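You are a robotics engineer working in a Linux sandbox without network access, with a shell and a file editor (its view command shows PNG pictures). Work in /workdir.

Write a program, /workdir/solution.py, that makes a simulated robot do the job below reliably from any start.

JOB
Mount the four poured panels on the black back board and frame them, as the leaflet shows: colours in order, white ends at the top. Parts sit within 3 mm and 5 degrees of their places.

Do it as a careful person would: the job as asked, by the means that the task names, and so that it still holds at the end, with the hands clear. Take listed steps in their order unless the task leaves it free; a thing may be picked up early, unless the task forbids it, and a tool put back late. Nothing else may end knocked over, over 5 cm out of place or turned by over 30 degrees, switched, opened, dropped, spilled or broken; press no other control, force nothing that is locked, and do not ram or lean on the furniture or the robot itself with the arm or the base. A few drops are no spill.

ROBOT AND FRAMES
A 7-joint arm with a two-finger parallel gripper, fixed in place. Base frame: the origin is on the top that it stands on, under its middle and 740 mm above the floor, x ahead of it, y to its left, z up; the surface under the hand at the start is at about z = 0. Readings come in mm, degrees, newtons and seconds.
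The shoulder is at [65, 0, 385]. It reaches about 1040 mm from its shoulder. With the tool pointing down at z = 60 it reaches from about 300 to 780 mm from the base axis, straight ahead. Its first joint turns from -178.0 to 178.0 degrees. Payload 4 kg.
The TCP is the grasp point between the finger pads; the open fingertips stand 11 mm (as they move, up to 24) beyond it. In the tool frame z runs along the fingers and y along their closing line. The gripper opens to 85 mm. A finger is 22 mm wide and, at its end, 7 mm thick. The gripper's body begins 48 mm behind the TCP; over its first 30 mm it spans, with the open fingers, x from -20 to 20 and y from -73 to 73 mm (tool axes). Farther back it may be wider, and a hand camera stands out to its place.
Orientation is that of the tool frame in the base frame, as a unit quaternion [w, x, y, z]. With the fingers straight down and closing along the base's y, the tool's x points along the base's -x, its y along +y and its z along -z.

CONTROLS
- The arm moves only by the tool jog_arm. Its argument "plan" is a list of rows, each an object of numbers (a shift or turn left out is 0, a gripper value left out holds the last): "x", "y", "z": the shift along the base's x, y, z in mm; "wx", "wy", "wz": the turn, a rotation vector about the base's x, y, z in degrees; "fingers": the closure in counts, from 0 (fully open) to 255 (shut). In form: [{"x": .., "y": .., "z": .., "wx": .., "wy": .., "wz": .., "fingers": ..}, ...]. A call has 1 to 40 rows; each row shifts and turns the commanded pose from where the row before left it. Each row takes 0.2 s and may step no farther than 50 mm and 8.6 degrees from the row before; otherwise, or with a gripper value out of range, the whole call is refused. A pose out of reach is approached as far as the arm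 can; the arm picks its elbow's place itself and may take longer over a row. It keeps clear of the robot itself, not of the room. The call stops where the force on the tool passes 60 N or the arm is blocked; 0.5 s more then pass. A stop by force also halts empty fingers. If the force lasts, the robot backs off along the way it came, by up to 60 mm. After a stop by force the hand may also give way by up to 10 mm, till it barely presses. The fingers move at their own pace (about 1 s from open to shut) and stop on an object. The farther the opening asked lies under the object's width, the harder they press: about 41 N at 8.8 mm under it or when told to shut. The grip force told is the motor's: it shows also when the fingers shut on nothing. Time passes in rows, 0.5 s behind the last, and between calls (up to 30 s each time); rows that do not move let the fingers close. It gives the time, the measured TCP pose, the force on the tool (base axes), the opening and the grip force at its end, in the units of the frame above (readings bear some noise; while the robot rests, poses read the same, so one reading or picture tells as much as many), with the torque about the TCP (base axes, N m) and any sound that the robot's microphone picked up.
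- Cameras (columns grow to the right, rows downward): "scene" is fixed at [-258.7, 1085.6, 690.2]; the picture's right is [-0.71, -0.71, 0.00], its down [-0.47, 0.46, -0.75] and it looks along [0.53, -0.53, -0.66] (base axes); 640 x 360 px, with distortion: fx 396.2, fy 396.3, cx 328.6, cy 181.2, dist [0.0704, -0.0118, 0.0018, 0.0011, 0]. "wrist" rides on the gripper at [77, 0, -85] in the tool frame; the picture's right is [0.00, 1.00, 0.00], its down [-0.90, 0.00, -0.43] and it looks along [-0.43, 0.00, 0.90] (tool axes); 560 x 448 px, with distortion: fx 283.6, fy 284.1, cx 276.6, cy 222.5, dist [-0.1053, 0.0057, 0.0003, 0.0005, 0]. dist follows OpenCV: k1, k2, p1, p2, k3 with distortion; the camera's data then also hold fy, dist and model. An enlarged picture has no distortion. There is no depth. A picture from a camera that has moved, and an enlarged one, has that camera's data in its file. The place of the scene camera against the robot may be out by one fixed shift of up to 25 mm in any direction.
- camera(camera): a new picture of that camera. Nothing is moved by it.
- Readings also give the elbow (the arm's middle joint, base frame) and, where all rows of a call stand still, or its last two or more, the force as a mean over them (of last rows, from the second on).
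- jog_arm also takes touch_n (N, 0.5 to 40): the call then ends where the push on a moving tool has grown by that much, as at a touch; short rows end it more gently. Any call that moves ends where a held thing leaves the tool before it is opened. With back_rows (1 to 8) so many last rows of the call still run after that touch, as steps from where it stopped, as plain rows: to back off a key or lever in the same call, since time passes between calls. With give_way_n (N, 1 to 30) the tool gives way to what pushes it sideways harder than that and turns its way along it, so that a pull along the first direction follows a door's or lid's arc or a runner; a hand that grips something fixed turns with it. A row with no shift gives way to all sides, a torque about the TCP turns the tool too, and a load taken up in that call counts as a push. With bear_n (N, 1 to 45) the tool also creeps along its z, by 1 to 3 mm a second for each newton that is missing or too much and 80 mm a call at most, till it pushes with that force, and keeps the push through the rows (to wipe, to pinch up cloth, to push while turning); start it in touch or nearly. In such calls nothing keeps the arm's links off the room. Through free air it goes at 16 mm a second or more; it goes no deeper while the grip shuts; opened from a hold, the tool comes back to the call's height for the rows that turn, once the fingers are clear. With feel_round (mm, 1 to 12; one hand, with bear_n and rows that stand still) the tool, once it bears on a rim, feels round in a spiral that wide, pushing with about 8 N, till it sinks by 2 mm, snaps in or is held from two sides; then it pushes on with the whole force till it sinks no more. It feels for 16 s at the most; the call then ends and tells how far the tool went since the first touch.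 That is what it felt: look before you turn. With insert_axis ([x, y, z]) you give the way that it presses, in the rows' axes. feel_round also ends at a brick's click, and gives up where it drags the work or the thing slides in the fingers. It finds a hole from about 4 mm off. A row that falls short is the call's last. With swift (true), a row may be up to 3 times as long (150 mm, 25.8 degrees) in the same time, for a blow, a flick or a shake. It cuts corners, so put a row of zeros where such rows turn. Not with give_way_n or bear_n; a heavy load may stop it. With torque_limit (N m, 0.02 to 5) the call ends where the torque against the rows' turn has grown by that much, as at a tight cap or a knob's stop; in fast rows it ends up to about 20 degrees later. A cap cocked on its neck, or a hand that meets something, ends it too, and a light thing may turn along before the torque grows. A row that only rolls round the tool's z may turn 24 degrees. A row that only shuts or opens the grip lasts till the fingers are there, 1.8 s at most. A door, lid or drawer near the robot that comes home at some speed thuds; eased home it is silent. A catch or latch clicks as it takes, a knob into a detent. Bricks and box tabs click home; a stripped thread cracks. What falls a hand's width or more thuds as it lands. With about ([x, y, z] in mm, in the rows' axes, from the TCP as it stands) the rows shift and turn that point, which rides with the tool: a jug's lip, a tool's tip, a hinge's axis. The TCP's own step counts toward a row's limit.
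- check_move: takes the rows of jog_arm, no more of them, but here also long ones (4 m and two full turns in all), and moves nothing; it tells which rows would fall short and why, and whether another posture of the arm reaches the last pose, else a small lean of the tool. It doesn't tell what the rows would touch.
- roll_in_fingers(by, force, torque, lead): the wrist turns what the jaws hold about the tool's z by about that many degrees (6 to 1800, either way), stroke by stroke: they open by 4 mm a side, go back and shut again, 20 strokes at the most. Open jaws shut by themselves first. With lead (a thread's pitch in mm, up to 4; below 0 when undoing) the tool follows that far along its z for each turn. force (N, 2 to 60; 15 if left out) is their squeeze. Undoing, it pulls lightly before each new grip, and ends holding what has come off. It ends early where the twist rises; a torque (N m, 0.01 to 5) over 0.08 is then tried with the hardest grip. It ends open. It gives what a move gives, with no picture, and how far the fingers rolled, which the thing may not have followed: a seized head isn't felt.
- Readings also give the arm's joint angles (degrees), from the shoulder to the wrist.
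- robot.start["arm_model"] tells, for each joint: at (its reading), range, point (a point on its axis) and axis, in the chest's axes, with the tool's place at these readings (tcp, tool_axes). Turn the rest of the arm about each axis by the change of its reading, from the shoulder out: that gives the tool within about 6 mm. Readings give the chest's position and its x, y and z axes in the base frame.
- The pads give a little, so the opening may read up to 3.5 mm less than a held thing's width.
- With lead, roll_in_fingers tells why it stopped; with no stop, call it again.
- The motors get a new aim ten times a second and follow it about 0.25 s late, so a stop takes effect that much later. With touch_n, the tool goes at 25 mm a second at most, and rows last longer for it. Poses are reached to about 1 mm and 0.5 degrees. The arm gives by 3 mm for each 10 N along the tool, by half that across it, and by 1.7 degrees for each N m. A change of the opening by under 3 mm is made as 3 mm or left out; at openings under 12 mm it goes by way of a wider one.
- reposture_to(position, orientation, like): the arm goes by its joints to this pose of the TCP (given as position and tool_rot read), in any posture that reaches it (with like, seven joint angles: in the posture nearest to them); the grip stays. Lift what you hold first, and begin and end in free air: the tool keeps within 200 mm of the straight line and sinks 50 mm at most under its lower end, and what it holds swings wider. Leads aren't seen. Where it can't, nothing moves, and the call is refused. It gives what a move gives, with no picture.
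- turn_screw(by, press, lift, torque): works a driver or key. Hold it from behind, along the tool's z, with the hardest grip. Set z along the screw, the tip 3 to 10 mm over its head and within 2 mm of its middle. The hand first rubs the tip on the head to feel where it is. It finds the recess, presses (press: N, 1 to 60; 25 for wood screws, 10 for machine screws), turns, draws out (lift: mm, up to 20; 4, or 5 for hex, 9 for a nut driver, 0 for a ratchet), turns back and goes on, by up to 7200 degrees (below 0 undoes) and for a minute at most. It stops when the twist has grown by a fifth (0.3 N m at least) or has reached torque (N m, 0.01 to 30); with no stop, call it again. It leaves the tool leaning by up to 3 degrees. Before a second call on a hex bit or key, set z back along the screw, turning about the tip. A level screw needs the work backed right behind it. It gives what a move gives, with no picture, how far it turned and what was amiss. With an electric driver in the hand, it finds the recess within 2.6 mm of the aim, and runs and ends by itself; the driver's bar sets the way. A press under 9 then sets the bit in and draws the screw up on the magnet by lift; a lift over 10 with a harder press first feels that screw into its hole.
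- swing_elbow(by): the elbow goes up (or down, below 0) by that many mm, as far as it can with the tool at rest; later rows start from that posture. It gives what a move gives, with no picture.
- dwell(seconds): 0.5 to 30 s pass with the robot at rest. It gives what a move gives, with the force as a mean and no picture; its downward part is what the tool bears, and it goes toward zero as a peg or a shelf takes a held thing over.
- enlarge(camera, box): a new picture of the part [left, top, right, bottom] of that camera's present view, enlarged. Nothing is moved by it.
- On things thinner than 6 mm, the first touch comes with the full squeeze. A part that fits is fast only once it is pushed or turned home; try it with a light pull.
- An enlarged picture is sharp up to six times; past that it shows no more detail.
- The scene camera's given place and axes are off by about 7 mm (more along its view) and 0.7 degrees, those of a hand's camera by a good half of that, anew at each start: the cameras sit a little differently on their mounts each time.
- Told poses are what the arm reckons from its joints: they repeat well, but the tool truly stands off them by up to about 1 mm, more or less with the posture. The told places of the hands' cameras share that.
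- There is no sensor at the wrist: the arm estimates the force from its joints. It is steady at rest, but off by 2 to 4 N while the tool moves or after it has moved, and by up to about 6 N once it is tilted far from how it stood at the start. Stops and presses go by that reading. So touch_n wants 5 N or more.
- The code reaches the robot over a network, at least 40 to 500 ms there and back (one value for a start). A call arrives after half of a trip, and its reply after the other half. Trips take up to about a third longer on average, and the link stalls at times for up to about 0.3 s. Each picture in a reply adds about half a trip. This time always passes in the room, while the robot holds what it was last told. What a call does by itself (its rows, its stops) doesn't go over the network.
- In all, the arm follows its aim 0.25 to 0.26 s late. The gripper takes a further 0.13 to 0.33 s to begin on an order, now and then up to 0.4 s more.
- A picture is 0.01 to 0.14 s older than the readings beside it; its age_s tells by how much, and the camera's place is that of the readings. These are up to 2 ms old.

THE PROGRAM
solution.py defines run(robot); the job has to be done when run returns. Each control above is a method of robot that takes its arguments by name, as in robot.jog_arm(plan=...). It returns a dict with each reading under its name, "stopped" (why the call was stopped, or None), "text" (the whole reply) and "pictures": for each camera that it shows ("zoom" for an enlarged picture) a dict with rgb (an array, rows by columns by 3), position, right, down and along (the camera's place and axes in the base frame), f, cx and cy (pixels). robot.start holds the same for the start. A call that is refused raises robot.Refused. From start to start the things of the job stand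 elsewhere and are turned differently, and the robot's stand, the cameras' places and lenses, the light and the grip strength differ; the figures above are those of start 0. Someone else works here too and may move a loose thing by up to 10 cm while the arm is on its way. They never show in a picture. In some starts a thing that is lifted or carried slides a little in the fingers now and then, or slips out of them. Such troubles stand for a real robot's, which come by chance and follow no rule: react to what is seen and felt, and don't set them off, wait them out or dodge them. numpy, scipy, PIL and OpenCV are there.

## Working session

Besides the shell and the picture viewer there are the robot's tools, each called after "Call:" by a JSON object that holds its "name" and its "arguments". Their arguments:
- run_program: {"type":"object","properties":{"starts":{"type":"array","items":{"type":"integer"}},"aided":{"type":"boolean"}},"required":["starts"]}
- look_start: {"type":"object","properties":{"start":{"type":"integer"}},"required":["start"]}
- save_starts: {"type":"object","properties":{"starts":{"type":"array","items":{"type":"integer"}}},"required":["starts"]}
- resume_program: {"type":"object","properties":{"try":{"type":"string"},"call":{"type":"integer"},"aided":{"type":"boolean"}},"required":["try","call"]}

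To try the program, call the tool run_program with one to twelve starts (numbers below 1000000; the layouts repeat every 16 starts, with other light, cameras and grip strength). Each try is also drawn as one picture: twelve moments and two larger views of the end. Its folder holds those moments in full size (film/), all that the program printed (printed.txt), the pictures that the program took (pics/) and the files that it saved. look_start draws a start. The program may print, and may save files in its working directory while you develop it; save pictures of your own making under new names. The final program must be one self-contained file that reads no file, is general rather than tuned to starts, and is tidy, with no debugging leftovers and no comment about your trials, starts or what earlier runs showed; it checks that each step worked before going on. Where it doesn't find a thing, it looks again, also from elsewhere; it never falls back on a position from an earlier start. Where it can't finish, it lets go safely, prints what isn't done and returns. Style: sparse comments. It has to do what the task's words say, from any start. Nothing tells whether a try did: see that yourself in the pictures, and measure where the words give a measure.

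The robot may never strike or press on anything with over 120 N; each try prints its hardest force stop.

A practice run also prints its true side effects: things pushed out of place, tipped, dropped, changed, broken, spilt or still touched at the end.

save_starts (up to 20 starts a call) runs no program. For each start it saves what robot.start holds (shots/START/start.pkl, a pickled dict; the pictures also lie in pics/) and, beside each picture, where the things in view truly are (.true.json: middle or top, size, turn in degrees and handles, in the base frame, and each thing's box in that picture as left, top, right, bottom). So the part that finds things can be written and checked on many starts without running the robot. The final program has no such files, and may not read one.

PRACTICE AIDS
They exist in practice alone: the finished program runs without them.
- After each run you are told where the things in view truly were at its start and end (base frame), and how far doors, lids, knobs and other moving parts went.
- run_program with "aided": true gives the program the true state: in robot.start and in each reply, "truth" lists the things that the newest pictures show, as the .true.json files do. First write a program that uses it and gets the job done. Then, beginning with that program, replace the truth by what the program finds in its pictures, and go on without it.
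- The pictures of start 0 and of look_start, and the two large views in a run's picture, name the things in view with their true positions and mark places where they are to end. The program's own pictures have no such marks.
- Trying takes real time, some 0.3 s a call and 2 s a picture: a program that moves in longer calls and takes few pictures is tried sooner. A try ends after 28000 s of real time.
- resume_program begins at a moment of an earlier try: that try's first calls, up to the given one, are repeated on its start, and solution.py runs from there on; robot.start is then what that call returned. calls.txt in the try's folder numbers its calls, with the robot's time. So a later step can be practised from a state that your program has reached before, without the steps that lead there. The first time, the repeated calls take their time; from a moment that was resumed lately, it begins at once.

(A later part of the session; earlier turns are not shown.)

```bash
cd /workdir; ls; wc -l v.py r.py; cat runs/032_start301/log.txt | head -120
```

```text
__pycache__
ba.py
ba4.pkl
build.sh
cal.pkl
dev.py
dev_drop.py
dev_tip.py
dr.py
e1.py
e2.py
e3.py
e4.py
e5.py
e6.py
h.py
lay.py
lib0.py
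m_scene.png
m_wrist.png
mkres.py
o1.txt
o2.txt
o_205.txt
o_281.txt
o_301.txt
o_64.txt
o_65.txt
o_69.txt
parts.pkl
pics
r.py
r_v1.py
r_v2.py
r_v3a.py
r_v4.py
r_v5.py
r_v6.py
r_v7.py
r_v8.py
replay.py
runs
shots
sm.sh
solution.py
st.py
start0
t.py
t1.png
t2.png
t2.py
tab.py
tab2.py
truthL.pkl
ts0.py
ts1.py
ts1_0.pkl
ts1_1.pkl
ts2.py
ts3.py
tv1.py
tv10.py
tv11.py
tv12.py
tv13.py
tv14.py
tv2.py
tv3.py
tv4.py
tv5.py
tv6.py
tv7.py
tv8.py
tv9.py
v.py
v_v1.py
v_v2.py
v_v3a.py
v_v4.py
v_v5.py
v_v6.py
v_v7.py
v_v8.py
  688 v.py
  979 r.py
 1667 total
   #1 jog 4  t 103.60 [304.7, 500.1, 199.9] F [-0.7, -0.2, 0.4] w 84.80 0.10 J [42, 52, -42, 78, 36, 63, 97] Ez 647  
travel (0.00, 0.00, (0, 1), 0, 0)
   #2 jog 20  t 108.20 [390.0, 275.7, 289.0] F [0.0, -1.7, -1.0] w 84.80 0.00 J [32, 24, -10, 99, 4, 56, -4] Ez 769  
   #3 camera wrist
   #4 camera scene
locate_board (([256.01 450.27], 172, 0.32))
trays ([528.11 536.59], [  6.36 520.32])
travel (0.00, 0.00, (0, 1), 0, 0)
   #5 jog 8  t 110.80 [503.3, 509.1, 302.7] F [0.2, -3.0, 1.0] w 84.80 0.00 J [45, 53, -10, 41, 8, 80, -3] Ez 636  
   #6 camera wrist
stock ((purple, 0.53, [337. 510.  17.]), (purple, 0.27, [323. 487.  17.]), (long, 0.72, [674. 505.  20.]), (long, 0.68, [556. 514.  20.]), (long, 0.26, [610. 511.  20.]), (long, 0.30, [502. 519.  20.]), (long, 0.73, [675. 505.  20.]), (short, 0.63, [610. 512.  20.]), (short, 0.63, [501. 514.  20.]), (short, 0.46, [556. 554.  20.]), (short, 0.57, [682. 464.  19.]), (short, 0.50, [555. 473.  20.]))
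tray [582.73 512.45] 0.83
travel (0.00, 0.00, (0, 1), 0, 0)
   #7 jog 14  t 118.80 [7.7, 507.4, 303.3] F [-0.9, -3.7, -1.3] w 84.80 0.10 J [81, 34, -24, 81, 14, 67, -11] Ez 733  
   #8 camera wrist
stock ((purple, 0.25, [234. 492.  30.]), (purple, 0.32, [236. 540.  17.]), (pink, 0.87, [  5. 617.  17.]), (pink, 0.55, [-10. 649.  17.]), (gold, 0.75, [ 96. 422.  17.]), (gold, 0.33, [148. 394.  17.]))
tray [ 39.71 497.53] 0.84
===== purple
travel (0.00, 0.00, (0, 1), 0, 0)
   #9 jog 10  t 124.30 [323.9, 483.6, 208.1] F [-1.4, -2.2, 0.5] w 84.80 0.10 J [53, 44, -13, 80, 10, 56, -8] Ez 688  
   #10 camera wrist
stock ((purple, 0.72, [304. 506.  17.]), (purple, 0.57, [240. 498.  17.]), (gold, 0.28, [148. 466.  17.]), (long, 0.37, [555. 438.  19.]), (long, 0.35, [502. 496.  20.]), (long, 0.48, [557. 497.  19.]), (short, 0.56, [556. 473.  19.]), (short, 0.56, [502. 514.  19.]), (short, 0.39, [502. 484.  19.]), (short, 0.56, [502. 514.  19.]), (short, 0.45, [562. 512.  11.]))
   #11 enlarge (164, 81, 342, 241)
find purple grade 0.77 [303.33 503.97  26.72] yaw 6.4 slope 22.5
fit_board [-0.   -0.02  0.05  0.01  0.02 -0.04] share 0.90
travel (0.00, 0.00, (0, 1), 0, 0)
   #12 jog 8  t 132.10 [288.8, 351.6, 207.5] F [0.5, -1.6, -0.5] w 84.80 0.20 J [57, 29, 0, 108, 0, 42, -49] Ez 750  
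   #13 camera wrist
   #14 enlarge (54, 34, 192, 246)
travel (0.00, 0.00, (0, 1), 0, 0)
   #15 jog 8  t 134.50 [241.2, 620.2, 224.7] F [-0.8, -2.0, -0.3] w 84.80 0.10 J [75, 47, 2, 68, 0, 54, -67] Ez 667  
   #16 camera wrist
   #17 enlarge (366, 36, 503, 248)
refind purple grade 0.79 [303.44 504.27  27.82] yaw 6.4 slope 21.9
   #18 camera scene
grasp bring nearer (0.00, 0.00, 10.00, 12.00, 30.00, 6.00) opening 85 cost 75 slack 119 roll -32 margin 119
travel (0.00, 0.00, (0, 1), 0, 0)
   #19 jog 7  t 168.50 [295.1, 512.5, 129.4] F [-1.3, -1.7, 0.8] w 84.80 0.00 J [67, 54, -2, 74, 9, 56, -38] Ez 630  
   #20 jog 1  t 169.30 [295.0, 512.7, 129.5] F [-1.3, -1.8, 1.0] w 84.80 0.10 J [67, 54, -2, 74, 9, 56, -38] Ez 630  
   #21 camera wrist
hover [-0.05  0.06 -0.07 -0.01 -0.02  0.02] share 0.83
   #22 jog 4  t 170.80 [301.0, 507.7, 71.1] F [-1.2, -0.9, 0.6] w 84.80 0.10 J [66, 59, -1, 75, 9, 50, -38] Ez 598  
   #23 camera wrist
hover [-0.04  0.16 -0.21 -0.05 -0.03  0.03] share 0.73
   #24 jog 7 {'touch_n': 8} t 172.80 [301.8, 504.9, 45.3] F [-2.5, -4.4, 1.4] w 84.80 0.10 J [66, 61, -1, 75, 9, 47, -38] Ez 584  
at grasp [-0.44 -0.09  0.49 -0.03  0.01  0.12]
   #25 camera wrist
hover [-0.05  0.15 -0.23 -0.03 -0.06  0.01] share 0.75
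   #26 jog 1  t 176.00 [304.2, 510.2, 60.0] F [-0.7, -1.4, 2.1] w 0.00 11.70 J [66, 60, -1, 75, 9, 48, -38] Ez 592 stopped in row 1: the held thing left the tool; the commanded pose is now the measured one {'stopped in row 1': 'the held thing left the tool; the commanded pose is now the measured one'}
TROUBLE stopped in row 1: the held thing left the tool; the commanded pose is now the measured one
   #27 jog 3  t 177.10 [304.3, 510.3, 110.0] F [-0.8, -2.4, 2.1] w 0.00 34.30 J [66, 55, -2, 75, 9, 53, -37] Ez 621  
   #28 jog 1  t 179.10 [304.3, 510.3, 109.6] F [-0.8, -2.4, 2.1] w 85.20 0.00 J [66, 55, -2, 74, 9, 53, -37] Ez 622  
travel (0.00, 0.00, (0, 1), 0, 0)
   #29 jog 6  t 180.90 [290.5, 478.0, 219.0] F [-0.3, -1.9, -0.2] w 85.20 0.10 J [55, 41, -14, 83, 11, 56, -9] Ez 702  
   #30 camera wrist
stock ((purple, 0.68, [304. 514.  17.]), (purple, 0.54, [234. 505.  18.]), (gold, 0.79, [ 96. 422.  17.]), (long, 0.36, [555. 467.  19.]), (long, 0.48, [556. 497.  19.]), (long, 0.35, [502. 498.  19.]), (long, 0.36, [555. 439.  19.]), (short, 0.56, [556. 473.  19.]), (short, 0.56, [502. 514.  19.]), (short, 0.56, [556. 473.  19.]), (short, 0.43, [556. 450.  19.]), (short, 0.56, [502. 515.  20.]))
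   #31 enlarge (185, 49, 368, 209)
find purple grade 0.76 [302.11 514.29  26.87] yaw 7.7 slope 11.8
fit_board [-1.53  0.27 -0.28 -0.    0.03  0.27] share 0.90
travel (0.00, 0.00, (0, 1), 0, 0)
   #32 jog 9  t 189.00 [291.8, 361.6, 207.4] F [-3.0, -1.9, -0.3] w 85.20 0.00 J [57, 30, 0, 106, 0, 42, -49] Ez 746  
   #33 camera wrist
   #34 enlarge (52, 36, 194, 246)
travel (0.00, 0.00, (0, 1), 0, 0)
   #35 jog 8  t 191.40 [236.2, 628.5, 223.9] F [-0.7, -1.1, -0.5] w 85.20 0.00 J [75, 48, 1, 66, 0, 55, -66] Ez 662  
   #36 camera wrist
   #37 enlarge (366, 32, 505, 245)
refind purple grade 0.79 [302.36 514.02  26.96] yaw 7.3 slope 11.4
   #38 camera scene
grasp bring nearer (0.00, -44.75, 50.00, 12.00, 30.00, 9.50) opening 85 cost 122 slack 107 roll -52 margin 107
travel (0.00, 0.00, (0, 1), 0, 0)
   #39 jog 10  t 228.40 [246.9, 497.0, 133.8] F [-1.7, -2.4, -2.0] w 85.20 0.10 J [57, 58, -42, 121, 119, 68, -150] Ez 606  
   #40 jog 1  t 229.20 [247.1, 497.1, 133.8] F [-1.7, -2.4, -1.9] w 85.20 0.10 J [57, 58, -42, 121, 119, 68, -150] Ez 606  
   #41 camera wrist
hover [-0.04 -0.06 -0.03  0.   -0.05 -0.01] share 0.72
   #42 jog 4  t 230.70 [246.6, 498.9, 72.9] F [-2.1, -3.5, -0.7] w 85.20 0.10 J [59, 68, -39, 119, 127, 72, -156] Ez 545  
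   #43 camera wrist
hover [-0.03 -0.03 -0.03  0.05 -0.09 -0.02] share 0.81
   #44 jog 6 {'touch_n': 8} t 232.60 [245.1, 499.4, 47.9] F [-1.0, -1.1, -2.2] w 85.20 0.10 J [60, 71, -37, 118, 129, 73, -157] Ez 519  
at grasp [-0.6  -0.16  0.05  0.1   0.09  0.19]
   #45 camera wrist
hover [-0.06 -0.09 -0.06 -0.06 -0.06  0.01] share 0.73
   #46 jog 1  t 235.00 [245.4, 499.1, 50.8] F [-2.1, -4.4, 2.2] w 0.00 32.90 J [60, 71, -37, 118, 129, 73, -157] Ez 522 stopped in row 1: the held thing left the tool; the commanded pose is now the measured one {'stopped in row 1': 'the held thing left the tool; the commanded pose is now the measured one'}
TROUBLE stopped in row 1: the held thing left the tool; the commanded pose is now the measured one
   #47 jog 3  t 235.90 [246.6, 499.6, 106.9] F [-0.8, -2.7, -2.6] w 0.00 34.30 J [58, 63, -41, 120, 122, 70, -152] Ez 576 stopped in row 3: the held thing left the tool; the commanded pose is now the measured one {'stopped in row 3': 'the held thing left the tool; the commanded pose is now the measured one'}
TROUBLE stopped in row 3: the held thing left the tool; the commanded pose is now the measured one
   #48 jog 1  t 237.90 [246.6, 499.9, 107.1] F [-0.9, -3.1, -2.4] w 84.80 0.10 J [58, 63, -41, 120, 122, 71, -152] Ez 576  
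   #49 jog 9  t 240.20 [246.3, 499.3, 380.7] F [-2.5, -2.7, -2.0] w 84.80 0.00 J [43, 27, -60, 110, 79, 59, -108] Ez 762  
   #50 rep 0 {'position': [234.79034309737807, 468.4531310172885, 384.7], 'orientation': [5.029968733267743e-17, 0.8214562332208443, 0.5702715641715111, 3.491906228536978e-17], 'like': [69.53832983976295, 25, 0, 75, 0, 80, 0]} t 246.40 [234.9, 468.7, 384.9] F [0.4, -2.1, 0.9] w 84.80 0.10 J [68, 27, -1, 74, 1, 78, 0] Ez 758  
travel (0.00, 0.00, (0, 1), 0, 0)
   #51 jog 9  t 248.80 [538.5, 468.7, 296.8] F [-0.4, -2.1, -1.9] w 84.80 0.00 J [46, 46, 6, 56, -5, 66, 3] Ez 672  
   #52 camera wrist
stock ((long, 0.70, [675. 504.  21.]), (long, 0.70, [555. 514.  21.]), (long, 0.70, [555. 514.  21.]), (long, 0.30, [609. 513.  20.]), (long, 0.70, [675. 504.  21.]), (short, 0.71, [609. 512.  20.]), (short, 0.67, [501. 514.  20.]), (short, 0.56, [682. 464.  20.]), (short, 0.50, [667. 544.  20.]), (short, 0.50, [556. 554.  20.]))
tray [582.49 512.6 ] 0.84
travel (0.00, 0.00, (0, 1), 0, 0)
   #53 jog 14  t 256.20 [39.5, 484.8, 305.0] F [-1.0, -2.4, -1.0] w 84.80 0.10 J [86, 29, -9, 87, 5, 63, -4] Ez 752  
   #54 camera wrist
stock ((purple, 0.28, [268. 487.  30.]), (pink, 0.55, [  5. 618.  17.]), (pink, 0.53, [-10. 649.  17.]), (gold, 0.43, [ 99. 389.  16.]), (gold, 0.78, [ 96. 422.  17.]))
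tray [ 39.75 497.58] 0.85
travel (0.00, 0.00, (0, 1), 0, 0)
   #55 jog 8  t 260.80 [291.0, 487.5, 217.7] F [-1.2, -2.6, 0.6] w 84.80 0.10 J [64, 41, 0, 82, 0, 56, 0] Ez 700  
   #56 camera wrist
stock ((purple, 0.67, [328. 531.  17.]), (purple, 0.33, [267. 529.  18.]), (long, 0.36, [502. 498.  19.]), (long, 0.38, [556. 438.  19.]), (long, 0.47, [503. 538.  19.]), (short, 0.32, [557. 459.   9.]), (short, 0.55, [502. 514.  19.]), (short, 0.55, [502. 514.  19.]))
   #57 enlarge (201, 34, 392, 187)
find purple grade 0.73 [339.44 530.02  13.8 ] yaw 2.6 slope 10.1
fit_board [ 9.15  8.66 -0.17  0.01  0.01 -2.81] share 0.41
travel (0.00, 0.00, (0, 1), 0, 0)
   #58 jog 9  t 269.30 [314.4, 379.3, 194.9] F [-0.6, -1.8, 1.4] w 84.80 0.00 J [66, 34, 15, 102, -12, 44, -42] Ez 728  
   #59 camera wrist
   #60 enlarge (45, 36, 196, 243)
travel (0.00, 0.00, (0, 1), 0, 0)
   #61 jog 8  t 271.70 [277.5, 634.1, 217.6] F [-2.0, -1.9, 0.2] w 84.80 0.00 J [80, 48, 17, 70, -14, 48, -60] Ez 661  
   #62 camera wrist
   #63 enlarge (367, 35, 507, 246)
refind purple grade 0.79 [325.17 530.22  27.46] yaw 1.4 slope 17.8
   #64 camera scene
grasp bring nearer (0.00, 44.75, 0.00, 8.00, -20.00, 2.50) opening 76.90 cost 58 slack 48 roll -82 margin 48
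travel (0.00, 0.00, (0, 1), 0, 0)
   #65 jog 7  t 296.20 [373.4, 542.8, 125.2] F [-1.3, -1.7, 1.2] w 84.80 0.10 J [72, 66, 23, 50, -14, 73, -74] Ez 554  
   #66 jog 1  t 297.30 [372.9, 543.4, 125.9] F [-0.6, -2.1, 2.6] w 76.80 0.20 J [72, 65, 23, 50, -14, 73, -74] Ez 554  
```

```bash
cd /workdir; sed -n 1,480p r.py
```

```text
# ---------------------------------------------------------------- moving the arm

UPPER_ARM, FOREARM, HAND_LENGTH = 421., 314., 309.5
FOREARM_BALLS = grid(np.linspace(-FOREARM, -70, 4), [0], [0], [55])
NEAR, FAR = 275., 703.  # distances from shoulder to wrist at which the arm tracks well


class Trouble(Exception):
    """A step did not work; the part in question has to be looked for anew."""


def tool_pose(position, turn, lean=(0., 0.)):
    return twist(np.r_[position, lean, 0]) @ pose(yaw=turn, roll=180)


def turn_of(T):
    """The heading that the tool's x would have with its lean taken out."""
    return np.degrees(np.arctan2(T[1, 0] + T[0, 1], T[0, 0] - T[1, 1]))


def difference(A, B):
    """Shift and turn from pose A to pose B, in the base axes."""
    return np.r_[B[:3, 3] - A[:3, 3], untwist(B @ inv(A))[3:]]


class Arm:
    def __init__(self, robot):
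        self.robot = robot
        joints = robot.start['arm_model']['point']
        self.shoulder = np.add(robot.start['chest position'], [*joints[0][:2], joints[1][2]])
        self.read(robot.start)

    def read(self, reply):
        self.tool = np.eye(4)
        self.tool[:3, :3] = Rotation.from_quat(np.roll(reply['tool_rot'], -1)).as_matrix()
        self.tool[:3, 3] = reply['position']
        self.width, self.joints = reply['width'], reply['joint angles']
        return reply['stopped']

    def wrist(self, T):
        return T[:3, 3] - HAND_LENGTH * T[:3, 2] - self.shoulder

    def bearing(self, point):
        return np.degrees(np.arctan2(point[1] - self.shoulder[1], point[0] - self.shoulder[0]))

    def slack(self, T):
        """How far the wrist is inside its good range."""
        stretch = norm(self.wrist(T))
        return min(FAR - stretch, stretch - NEAR)

    def drawn_in(self, T, limit):
        """The pose moved level toward the robot until the wrist is no farther than this from the shoulder."""
        wrist = self.wrist(T)
        allowed = np.sqrt(max(limit ** 2 - wrist[2] ** 2, 1))
        return shifted(T, wrist * [-1, -1, 0] * max(0, 1 - allowed / norm(wrist[:2])))

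    def roll(self, T):
        return wrap(turn_of(T) - self.bearing(self.wrist(T) + self.shoulder))

    def forearm(self, T):
        """A pose at the wrist with its x along the forearm, for the elbow up."""
        w = self.wrist(T)
        stretch, at = norm(w), w + self.shoulder
        corner = np.arccos(np.clip((stretch ** 2 + FOREARM ** 2 - UPPER_ARM ** 2) / (2 * stretch * FOREARM), -1, 1))
        return pose(*at, self.bearing(at), np.degrees(corner - np.arcsin(w[2] / stretch)))

    def bend(self, T):
        """The angle between forearm and tool; below zero where the wrist would have to flip."""
        along, aside, up = T[:3, 2] @ self.forearm(T)[:3, :3]
        return np.degrees(np.arccos(along)) * np.sign(.2 * abs(aside) - up)

    def splay(self, T):
        """How far the forearm has to twist to bend the wrist toward the tool."""
        _, aside, up = T[:3, 2] @ self.forearm(T)[:3, :3]
        return np.degrees(np.arctan2(abs(aside), -up))

    def path(self, goal, step, bulge=np.zeros(3), window=(0., 1.)):
        """Poses on the way to a goal; the wrist takes the way round that keeps it off its end stops."""
        start = self.tool
        wound = self.joints[6] + wrap(self.roll(start) - self.joints[6])
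        yaw = self.roll(goal) - wound
        yaw += wrap(turn_of(goal) - turn_of(start) - yaw)
        rest = untwist(inv(start) @ pose(yaw=-yaw) @ goal)[3:]
        shift = goal[:3, 3] - start[:3, 3]
        count = int(max((norm(shift) + 2 * norm(bulge)) / step, (abs(yaw) / np.ptp(window) + norm(rest)) / 8)) + 1
        limit = max(FAR, norm(self.wrist(start)), norm(self.wrist(goal)))
        poses = []
        for s in np.arange(1, count + 1) / count:
            T = pose(yaw=yaw * ramp(s, *window)) @ start @ twist(np.r_[0, 0, 0, rest * s])
            T[:3, 3] = start[:3, 3] + shift * s + bulge * min(1, 1.6 * np.sin(np.pi * s))
            poses.append(self.drawn_in(T, limit))
        return poses

    def jog(self, rows, **options):
        """Run rows; tell whether a touch ended them."""
        for start in range(0, len(rows), 40):
            stopped = self.read(self.robot.jog_arm(plan=rows[start:start + 40], **options))
            if stopped and 'touch_n' in options and 'as much as was asked' in stopped:
                return True
            if stopped:
                raise Trouble(stopped)
        return False

    def follow(self, poses, step, **options):
        rows = []
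        for A, B in zip([self.tool, *poses], poses):
            d = difference(A, B)
            count = int(max(norm(d[:3]) / min(49, 1.5 * step), norm(d[3:]) / 8.5)) + 1
            rows += [dict(zip(('x', 'y', 'z', 'wx', 'wy', 'wz'), map(float, d / count)))] * count
        return self.jog(rows + [{}], **options)

    def glide(self, goal, step=25., **options):
        return self.follow(self.path(goal, step), step, **options)

    def lift(self, by, step=20.):
        self.glide(shifted(self.tool, (0, 0, by)), step)

    def is_twisted(self):
        return self.joints[5] < -10 or abs(self.joints[4]) > 90 or abs(self.joints[2]) > 80

    def straighten(self):
        """Go back to the usual posture, with the elbow up and the hand upright."""
        bearing = self.bearing(self.tool[:3, 3])
        T = tool_pose(self.shoulder + 500 * pose(yaw=bearing)[:3, 0], bearing)
        turn = np.roll(Rotation.from_matrix(T[:3, :3]).as_quat(), 1)
        self.read(self.robot.reposture_to(position=T[:3, 3].tolist(), orientation=turn.tolist(),
                                          like=[float(bearing), 25, 0, 75, 0, 80, 0]))

    def open_to(self, width):
        self.jog([{'fingers': int(np.clip(round((85.2 - width) / .335), 0, 255))}])


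# ---------------------------------------------------------------- the job

Part = namedtuple('Part', 'kind pose')
Grasp = namedtuple('Grasp', 'hold opening purpose')  # `hold` is the tool's pose on the part

# In the leaflet's order. The board's y points to the top of the picture.
SLOTS = [Part(kind, pose(x, 0, BOARD_THICK + 8, 90)) for kind, x in zip(COLOURS, (-84, -28, 28, 84))]
SLOTS += [Part('long', pose(yaw=yaw) @ pose(0, 87, BOARD_THICK + 11)) for yaw in (0, 180)]
SLOTS += [Part('short', pose(yaw=yaw) @ pose(0, 127, BOARD_THICK + 11)) for yaw in (90, -90)]
PEG_LENGTH = PEG_TOP - BOARD_THICK
HOVER = PEG_LENGTH + 6.5  # clears the pegs even if the part has sunk in the fingers


def corners(kind, T):
    return apply(T, SOLIDS[kind].corners)


def bottom(kind, T):
    return corners(kind, T)[:, 2].min()


def overlap(a, b):
    return min(SOLIDS[p.kind].distance(p.pose, q.pose[:3, 3]) for p, q in ((a, b), (b, a))) < 1


def seated(kind, T, place):
    """Whether a part's holes are down over the pegs of this place."""
    miss = holes(kind, T) - holes(kind, place)
    return norm(miss[:, :2]).max() < 4.5 and miss[:, 2].max() < 4


def way_out(tool):
    """The level direction in which a leaning hand backs away."""
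    return -tool[:3, 2] * [1, 1, 0] / norm(tool[:2, 2])


def pad_axis(grip):
    """Which of a held part's axes runs from pad to pad."""
    return 1 + np.argmax(abs(grip[1, 1:3]))


def squared(grip, width):
    """The grip once the pads have turned and centred the part."""
    across = grip[:3, pad_axis(grip)]
    axis = np.cross(across, [0, np.sign(across[1]), 0])
    pads = pose(z=finger_reach(width) - 6)
    T = pads @ twist(np.r_[0, 0, 0, np.degrees(axis / np.sinc(np.arcsin(norm(axis)) / np.pi))]) @ inv(pads) @ grip
    return shifted(T, (0, -T[1, 3], 0))


def locate_board(view, centre, radius, cell=4., rise=.01):
    """The pose of the board-like thing whose outline fits best, or None."""
    fits = [fit(solid_model(BOARD, outline_only=True), guess, [view], [20, 20, rise, .01, .01, 10], (8, 5, 3, 2, 1))
            for guess in spot_board(view, centre, radius, cell) if norm(guess[:2, 3]) > 280]
    T, evidence = best_fit(fits) if fits else (None, None)
    log('locate_board', [(U[:2, 3], round(heading(U)), round(share(e), 2)) for U, e in fits][:2])  #DEV
    return level(T) if share(evidence) > .5 else None


def board_grey(view, board):
    points = apply(board, grid(range(-110, 111, 10), range(-70, 71, 10), [BOARD_THICK]))
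    points = points[view.sees(points)]
    return tuple(view.grey + np.median(view.tones(points)[1:], axis=1)) if len(points) else view.grey


class Job:
    def __init__(self, robot):
        self.robot, self.arm = robot, Arm(robot)
        self.optics = {camera: (np.eye(4), (0., 0.)) for camera in ('scene', 'wrist')}  # mount and colour cast
        self.board, self.trays = None, []
        self.leaflet, self.leaflet_score = None, 0.
        self.loose = []  # poses in the base frame
        self.mounted = []  # poses on the board
        self.held = None  # pose in the tool frame
        self.sighted = None  # the held part's pose in the wrist camera's frame
        self.failed_grasps = []
        self.last_seen, self.board_lost = None, False

    # ------------------------------------------------------------ pictures

    def view(self, camera='wrist', box=None):
        if box is None:
            picture = self.robot.camera(camera=camera)['pictures'][camera]
        else:
            picture = self.robot.enlarge(camera=camera, box=box)['pictures']['zoom']
        blockers = [(solid, self.arm.tool) for solid in hand_solids(round(self.arm.width))]
        if camera == 'wrist' and self.leaflet is not None:
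            blockers.append((LEAFLET, self.leaflet))
        return View(picture, *self.optics[camera], blockers)

    def look_at(self, point, distance, roll=0., aside=0.):
        """Bring the wrist camera over a point, or as near to that as the reach and the surroundings allow."""
        inward = np.zeros(3)
        if self.leaflet is not None:
            inward = (self.board[:3, 3] + 100 * self.leaflet[:3, 0] - point) * [1, 1, 0]
        options = []
        for back in (0, 50, 100, 160):
            aim = point + inward * back / max(norm(inward), 160)
            bearing = self.arm.bearing(aim)
            for turn, lean, nearer in grid([roll, 0], range(0, 51, 5), [0, 40, 80]):
                T = tool_pose(np.zeros(3), bearing + turn, -lean * pose(yaw=bearing)[:2, 1])
                T[:3, 3] = aim - T[:3, :3] @ (CAMERA + [0, aside, 0] + (distance - nearer) * np.array([-.17, 0, .985]))
                lacking = max(0, -self.margin(T)) + max(0, 100 - T[2, 3]) + max(0, self.astray(T[:3, 3]) - 30) / 3
                options.append((.7 * back + abs(turn - roll) + lean + nearer / 2 + 8 * lacking, T))
        self.travel(min(options, key=first)[1])
        return self.view()

    # ------------------------------------------------------------ keeping clear

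    def on_board(self):
        return [Part(kind, self.board @ place) for kind, place in self.mounted]

    def in_hand(self):
        return Part(self.held.kind, self.arm.tool @ self.held.pose)

    def bodies(self):
        return [(SOLIDS[kind], T) for kind, T in self.on_board() + self.loose]

    def supports(self):
        return [(TRAY, T) for T in self.trays] + [(BOARD, self.board)]

    def astray(self, point):
        """How far a point lies outside the trays and the board."""
        if len(self.trays) < 2:
            return 0.
        return min(solid.distance(T, [*point[:2], 5]) for solid, T in self.supports())

    def is_open_table(self, point):
        """Whether a part can lie here: near the trays or the board, and not under the leaflet."""
        return self.astray(point) < 130 and (self.leaflet is None or LEAFLET.distance(self.leaflet, point) > 12)

    def room(self, T, load=None):
        """How much room a tool pose leaves to the leaflet and to the robot itself."""
        room = [norm(self.arm.wrist(T)) - NEAR]
        if self.leaflet is not None:
            for U, balls in ((T, HAND_BALLS), (self.arm.forearm(T), FOREARM_BALLS)):
                room.append((LEAFLET.distance(self.leaflet, apply(U, balls[:, :3])) - balls[:, 3]).min() - 18)
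            if load:
                room.append(LEAFLET.distance(self.leaflet, corners(load.kind, T @ load.pose)).min() - 25)
        return min(room)

    def margin(self, T, load=None):
        return min(self.room(T, load), self.arm.slack(T))

    def clearance(self, points):
        """The points' least distance from the table and from all that lies on it."""
        things = self.bodies() + self.supports()
        if BOARD.distance(self.board, points).min() < 20:
            things += [(PEG, self.board @ pose(*at)) for at in PEGS]
        return min(points[:, 2].min(), *(solid.distance(T, points).min() for solid, T in things))

    def travel(self, goal):
        """Go to a pose by the shortest way that keeps the hand and its load off the leaflet, and the wrist bent."""
        step = 28. if self.held else 40.
        away = np.zeros(3) if self.leaflet is None else self.leaflet[:3, 0]
        wanted = min(0, self.room(self.arm.tool, self.held), max(-14, self.room(goal, self.held))) - 8
        least_bend = min(10, self.arm.bend(self.arm.tool), self.arm.bend(goal)) - 5
        detours = sorted(grid([0, 35, 70, 120, 190], [0, 60, 130, 220]), key=lambda d: d @ [1, 3 if self.held else .6])
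        ways = []
        for (out, rise), window in itertools.product(detours, ((0, 1), (0, .55), (.45, 1), (.3, .7))):
            poses = self.arm.path(goal, step, out * away + [0, 0, rise], window)
            cramped = max(0, wanted - min(self.room(T, self.held) for T in poses))
            flipped = max(0, least_bend - min(map(self.arm.bend, poses)))
            ways.append((5 * cramped + min(flipped, 10) + .03 * len(ways), cramped, poses))
            hows[id(poses)] = out, rise, window, cramped, flipped  #DEV
            if cramped == flipped == 0:
                break
        _, cramped, poses = min(ways, key=first)
        log('travel', hows[id(poses)])  #DEV
        if cramped > 8:
            raise Trouble('there is no way past the leaflet')
        self.arm.follow(poses, step)
        if norm(goal[:3, 3] - self.arm.tool[:3, 3]) > 25:
            raise Trouble('the arm fell short')

    def carrying_height(self):
        return max([PEG_TOP] + [corners(*part)[:, 2].max() for part in self.on_board() + self.loose]) + 10

    def rise(self, height):
        if self.arm.tool[2, 3] < height - 5:
            goal = shifted(self.arm.tool, (0, 0, height - self.arm.tool[2, 3]))
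            self.arm.glide(self.arm.drawn_in(goal, FAR + 12), 35.)

    # ------------------------------------------------------------ the board and its surroundings

    def get_bearings(self):
        """Find the board, calibrate the cameras on it and note where the trays and the leaflet stand."""
        scenes = [self.view('scene')]
        self.rise(310)
        for bearing in (None, 45, 10, 80):
            if bearing is None:
                guess = locate_board(scenes[0], (400, 330), 520, 5.)
            else:
                point = self.arm.shoulder * [1, 1, 0] + 520 * pose(yaw=bearing)[:3, 0]
                guess = locate_board(self.look_at(point, 440), point, 300, rise=10)
                scenes.append(self.view('scene'))
            if guess is not None:
                self.board = guess
                self.read_scenes(scenes)
                if self.calibrate(scenes):
                    break
        else:
            raise Trouble('the back board was not found')
        # The board has no mark: its top is the side toward the leaflet or, if it lies crosswise, the reader's left.
        if self.leaflet is not None and (self.leaflet @ pose(yaw=45))[:2, 0] @ self.board[:2, 1] > 0:
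            self.board = self.board @ pose(yaw=180)
        log('board', self.board[:2, 3], heading(self.board), 'mount', untwist(self.optics['wrist'][0]), 'grey', self.optics['wrist'][1])  #DEV

    def read_scenes(self, scenes):
        """Set the scene camera right by the board, then place the leaflet and the trays, which the arm may hide."""
        for scene in scenes:
            seen = locate_board(scene, self.board[:2, 3], 220, 5.)
            if seen is not None and norm(difference(self.board, self.same_way_up(seen)) * [1, 1, 1, 0, 0, 10]) < 120:
                mount = inv(scene.told) @ shifted(scene.pose, self.board[:3, 3] - seen[:3, 3])
                self.optics['scene'] = mount, board_grey(scene, seen)
                break
        self.leaflet_score, self.trays, guesses = 0., [], []
        for scene in scenes:
            mount, scene.grey = self.optics['scene']
            scene.set_mount(mount)
            self.watch_leaflet(scene)
            guesses += spot_trays(scene, self.board[:2, 3], 500)
        for value, T in sorted(guesses, key=first, reverse=True):
            if value > .45 and len(self.trays) < 2 and all(norm(T[:2, 3] - U[:2, 3]) > 220 for U in self.trays):
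                self.trays.append(T)
        log('trays', [T[:2, 3] for T in self.trays])  #DEV

    def watch_leaflet(self, scene):
        """Keep the clearest sighting of the leaflet, unless it has plainly moved."""
        score, T, stayed = spot_leaflet(scene, self.board, self.leaflet if self.leaflet_score else None)
        log('leaflet %.2f stayed %.2f best %.2f' % (score, stayed, self.leaflet_score), T[:2, 3], heading(T))  #DEV
        if score > max(.13, min(self.leaflet_score, stayed + .06)):
            self.leaflet, self.leaflet_score = T, score

    def calibrate(self, scenes):
        """Work out the wrist camera's true mount from views of the board; tell whether they agree."""
        side = np.sign(self.arm.joints[6]) or 1
        self.optics['wrist'] = np.eye(4), (0., 0.)
        views, fits, error = [], [], 0.
        for distance, roll, aside in ((380, 100, 0), (360, 0, 120), (360, 0, -120), (290, -90, 0), (250, 0, 0)):
            view = self.look_at(self.board[:3, 3], distance, roll * side, aside)
            seen = locate_board(view, self.board[:2, 3], 280, 3., rise=10)
            if seen is None and not views:
                return False
            guesses = [self.board] * bool(views) + ([] if seen is None else [self.same_way_up(seen)])
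            view = self.view(box=view.box(np.vstack([apply(T, BOARD.corners) for T in guesses]), 12))
            T, evidence = best_fit(
                fit(board_model(), shifted(guess, (0, 0, z)), [view], [10, 10, 10, 2, 2, 3], (5, 3, 2, 1, .5, .3))
                for guess in guesses for z in (0, -8, 8))
            log('cal view', share(evidence), untwist(inv(self.board) @ T))  #DEV
            if evidence is not None and share(evidence, on_pegs(evidence)) > .5:
                views.append(view)
                fits.append((T, evidence))
                mount, self.board, error = calibrate(views, fits)
                self.optics['wrist'] = mount, board_grey(view, self.board)
                log('cal error', error, untwist(mount))  #DEV
                if len(views) in (1, 3):
                    scenes.append(self.view('scene'))
                    self.read_scenes(scenes)
        return len(views) > 3 and error < .25

    def same_way_up(self, T):
        return T if T[:2, 0] @ self.board[:2, 0] > 0 else T @ pose(yaw=180)

    def fit_board(self, view, guesses=()):
        """The board as this view shows it, near its known pose or one of the guesses."""
        model, leeway = board_model(self.mounted), [4, 4, .5, .1, .1, 2]
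        T, evidence = fit(model, self.board, [view], leeway, (2., 1., .5, .3))
        if share(evidence) < .75:
            T, evidence = best_fit([(T, evidence)] + [fit(model, guess, [view], leeway, (6., 4., 2., 1., .5, .3))
                                                      for guess in (self.board, *guesses)])
        log('fit_board', untwist(inv(self.board) @ T), 'share %.2f' % share(evidence))  #DEV
        self.board_lost = share(evidence) < .55
        if self.board_lost:
            raise Trouble('the back board is not where it was')
        self.board = level(T)
        return T

    def find_board_again(self):
        centre = self.board[:3, 3]
        for distance, roll in ((380, 0), (430, 60), (430, -60)):
            view = self.look_at(centre, distance, roll)
            seen = locate_board(view, centre, 320, 3.)
            guesses = [] if seen is None else [self.same_way_up(seen)]
            for kind, place in self.mounted[:len(COLOURS)]:
                for _, guess in spot_parts(view, kind, centre, 300, count=1):
                    guesses.append(level(identify(kind, guess, [view], thorough=False)[1] @ inv(place)))
            with suppress(Trouble):
                return self.fit_board(view, guesses)
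        raise Trouble('the back board was not found again')

    # ------------------------------------------------------------ finding loose parts

    def missing(self, kind):
        return sum(slot.kind == kind for slot in SLOTS) - sum(part.kind == kind for part in self.mounted)

    def take_stock(self, view, centre, wanted=None):
        """Bring the list of loose parts up to date with what a view shows around a point."""
        found = []
        frame = [(SOLIDS[kind], T) for kind, T in self.on_board() if kind not in COLOURS]
        for kind in filter(self.missing, SOLIDS):
            for _, guess in spot_parts(view, kind, centre, 250, 2 if kind in COLOURS else 5, frame):
                if kind == wanted or not any(overlap(Part(kind, guess), part) for part in self.on_board()):
                    value, T = identify(kind, guess, [view], thorough=kind == wanted)
                    if T[2, 3] > 0 and self.is_open_table(T[:3, 3]):
                        found.append((value + .1 * (kind == wanted), Part(kind, T)))
        log('stock', [(p.kind, round(v, 2), p.pose[:3, 3].round()) for v, p in found if v > .25])  #DEV
        found = [part for value, part in sorted(found, key=first, reverse=True) if value > .4]
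        found += [part for part in self.loose
                  if norm(part.pose[:2, 3] - centre[:2]) > 150 or not view.sees(corners(*part)).all()]
        self.loose = []
        for part in found:
            lacking = sum(other.kind == part.kind for other in self.loose) < self.missing(part.kind)
            if lacking and not any(overlap(part, other) for other in self.loose + self.on_board()):
                self.loose.append(part)

    def survey(self, point, wanted=None):
        """Look over a place for parts, and confirm, drop or add the tray that stands there."""
        point = np.r_[point[:2], 15.]
        view = self.look_at(point, 380)
        self.take_stock(view, point, wanted)
        known = [T for T in self.trays if norm(T[:2, 3] - point[:2]) < 100]
        self.trays = [T for T in self.trays if norm(T[:2, 3] - point[:2]) >= 100]
        if len(self.trays) < 2:
            model = solid_model(TRAY, self.bodies(), outline_only=True)
            T, evidence = best_fit(fit(model, guess, [view], (20, 20, .5, .1, .1, 10), (8, 5, 3, 2, 1))
                                   for guess in known + [T for _, T in spot_trays(view, point, 300)[:1]])
            log('tray', T[:2, 3], share(evidence))  #DEV
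            if share(evidence) > .45 and all(norm(T[:2, 3] - U[:2, 3]) > 220 for U in self.trays + [self.board]):
                self.trays.append(level(T))

    def survey_trays(self):
        for tray in sorted(self.trays, key=lambda T: self.arm.bearing(T[:3, 3])):
            self.survey(tray[:3, 3])

    def hiding_places(self):
        yield from [] if self.last_seen is None else [self.last_seen]
        yield from sorted((T[:3, 3] for T in self.trays), key=lambda point: norm(point - self.arm.tool[:3, 3]))
        yield self.board[:3, 3]
        for angle in range(0, 360, 45):
            point = self.board[:3, 3] + 300 * pose(yaw=angle)[:3, 0]
            if 300 < norm((point - self.arm.shoulder)[:2]) < 860 and self.is_open_table(point):
                yield point

    def nearest(self, kind, point):
        parts = [part for part in self.loose if part.kind == kind]
```

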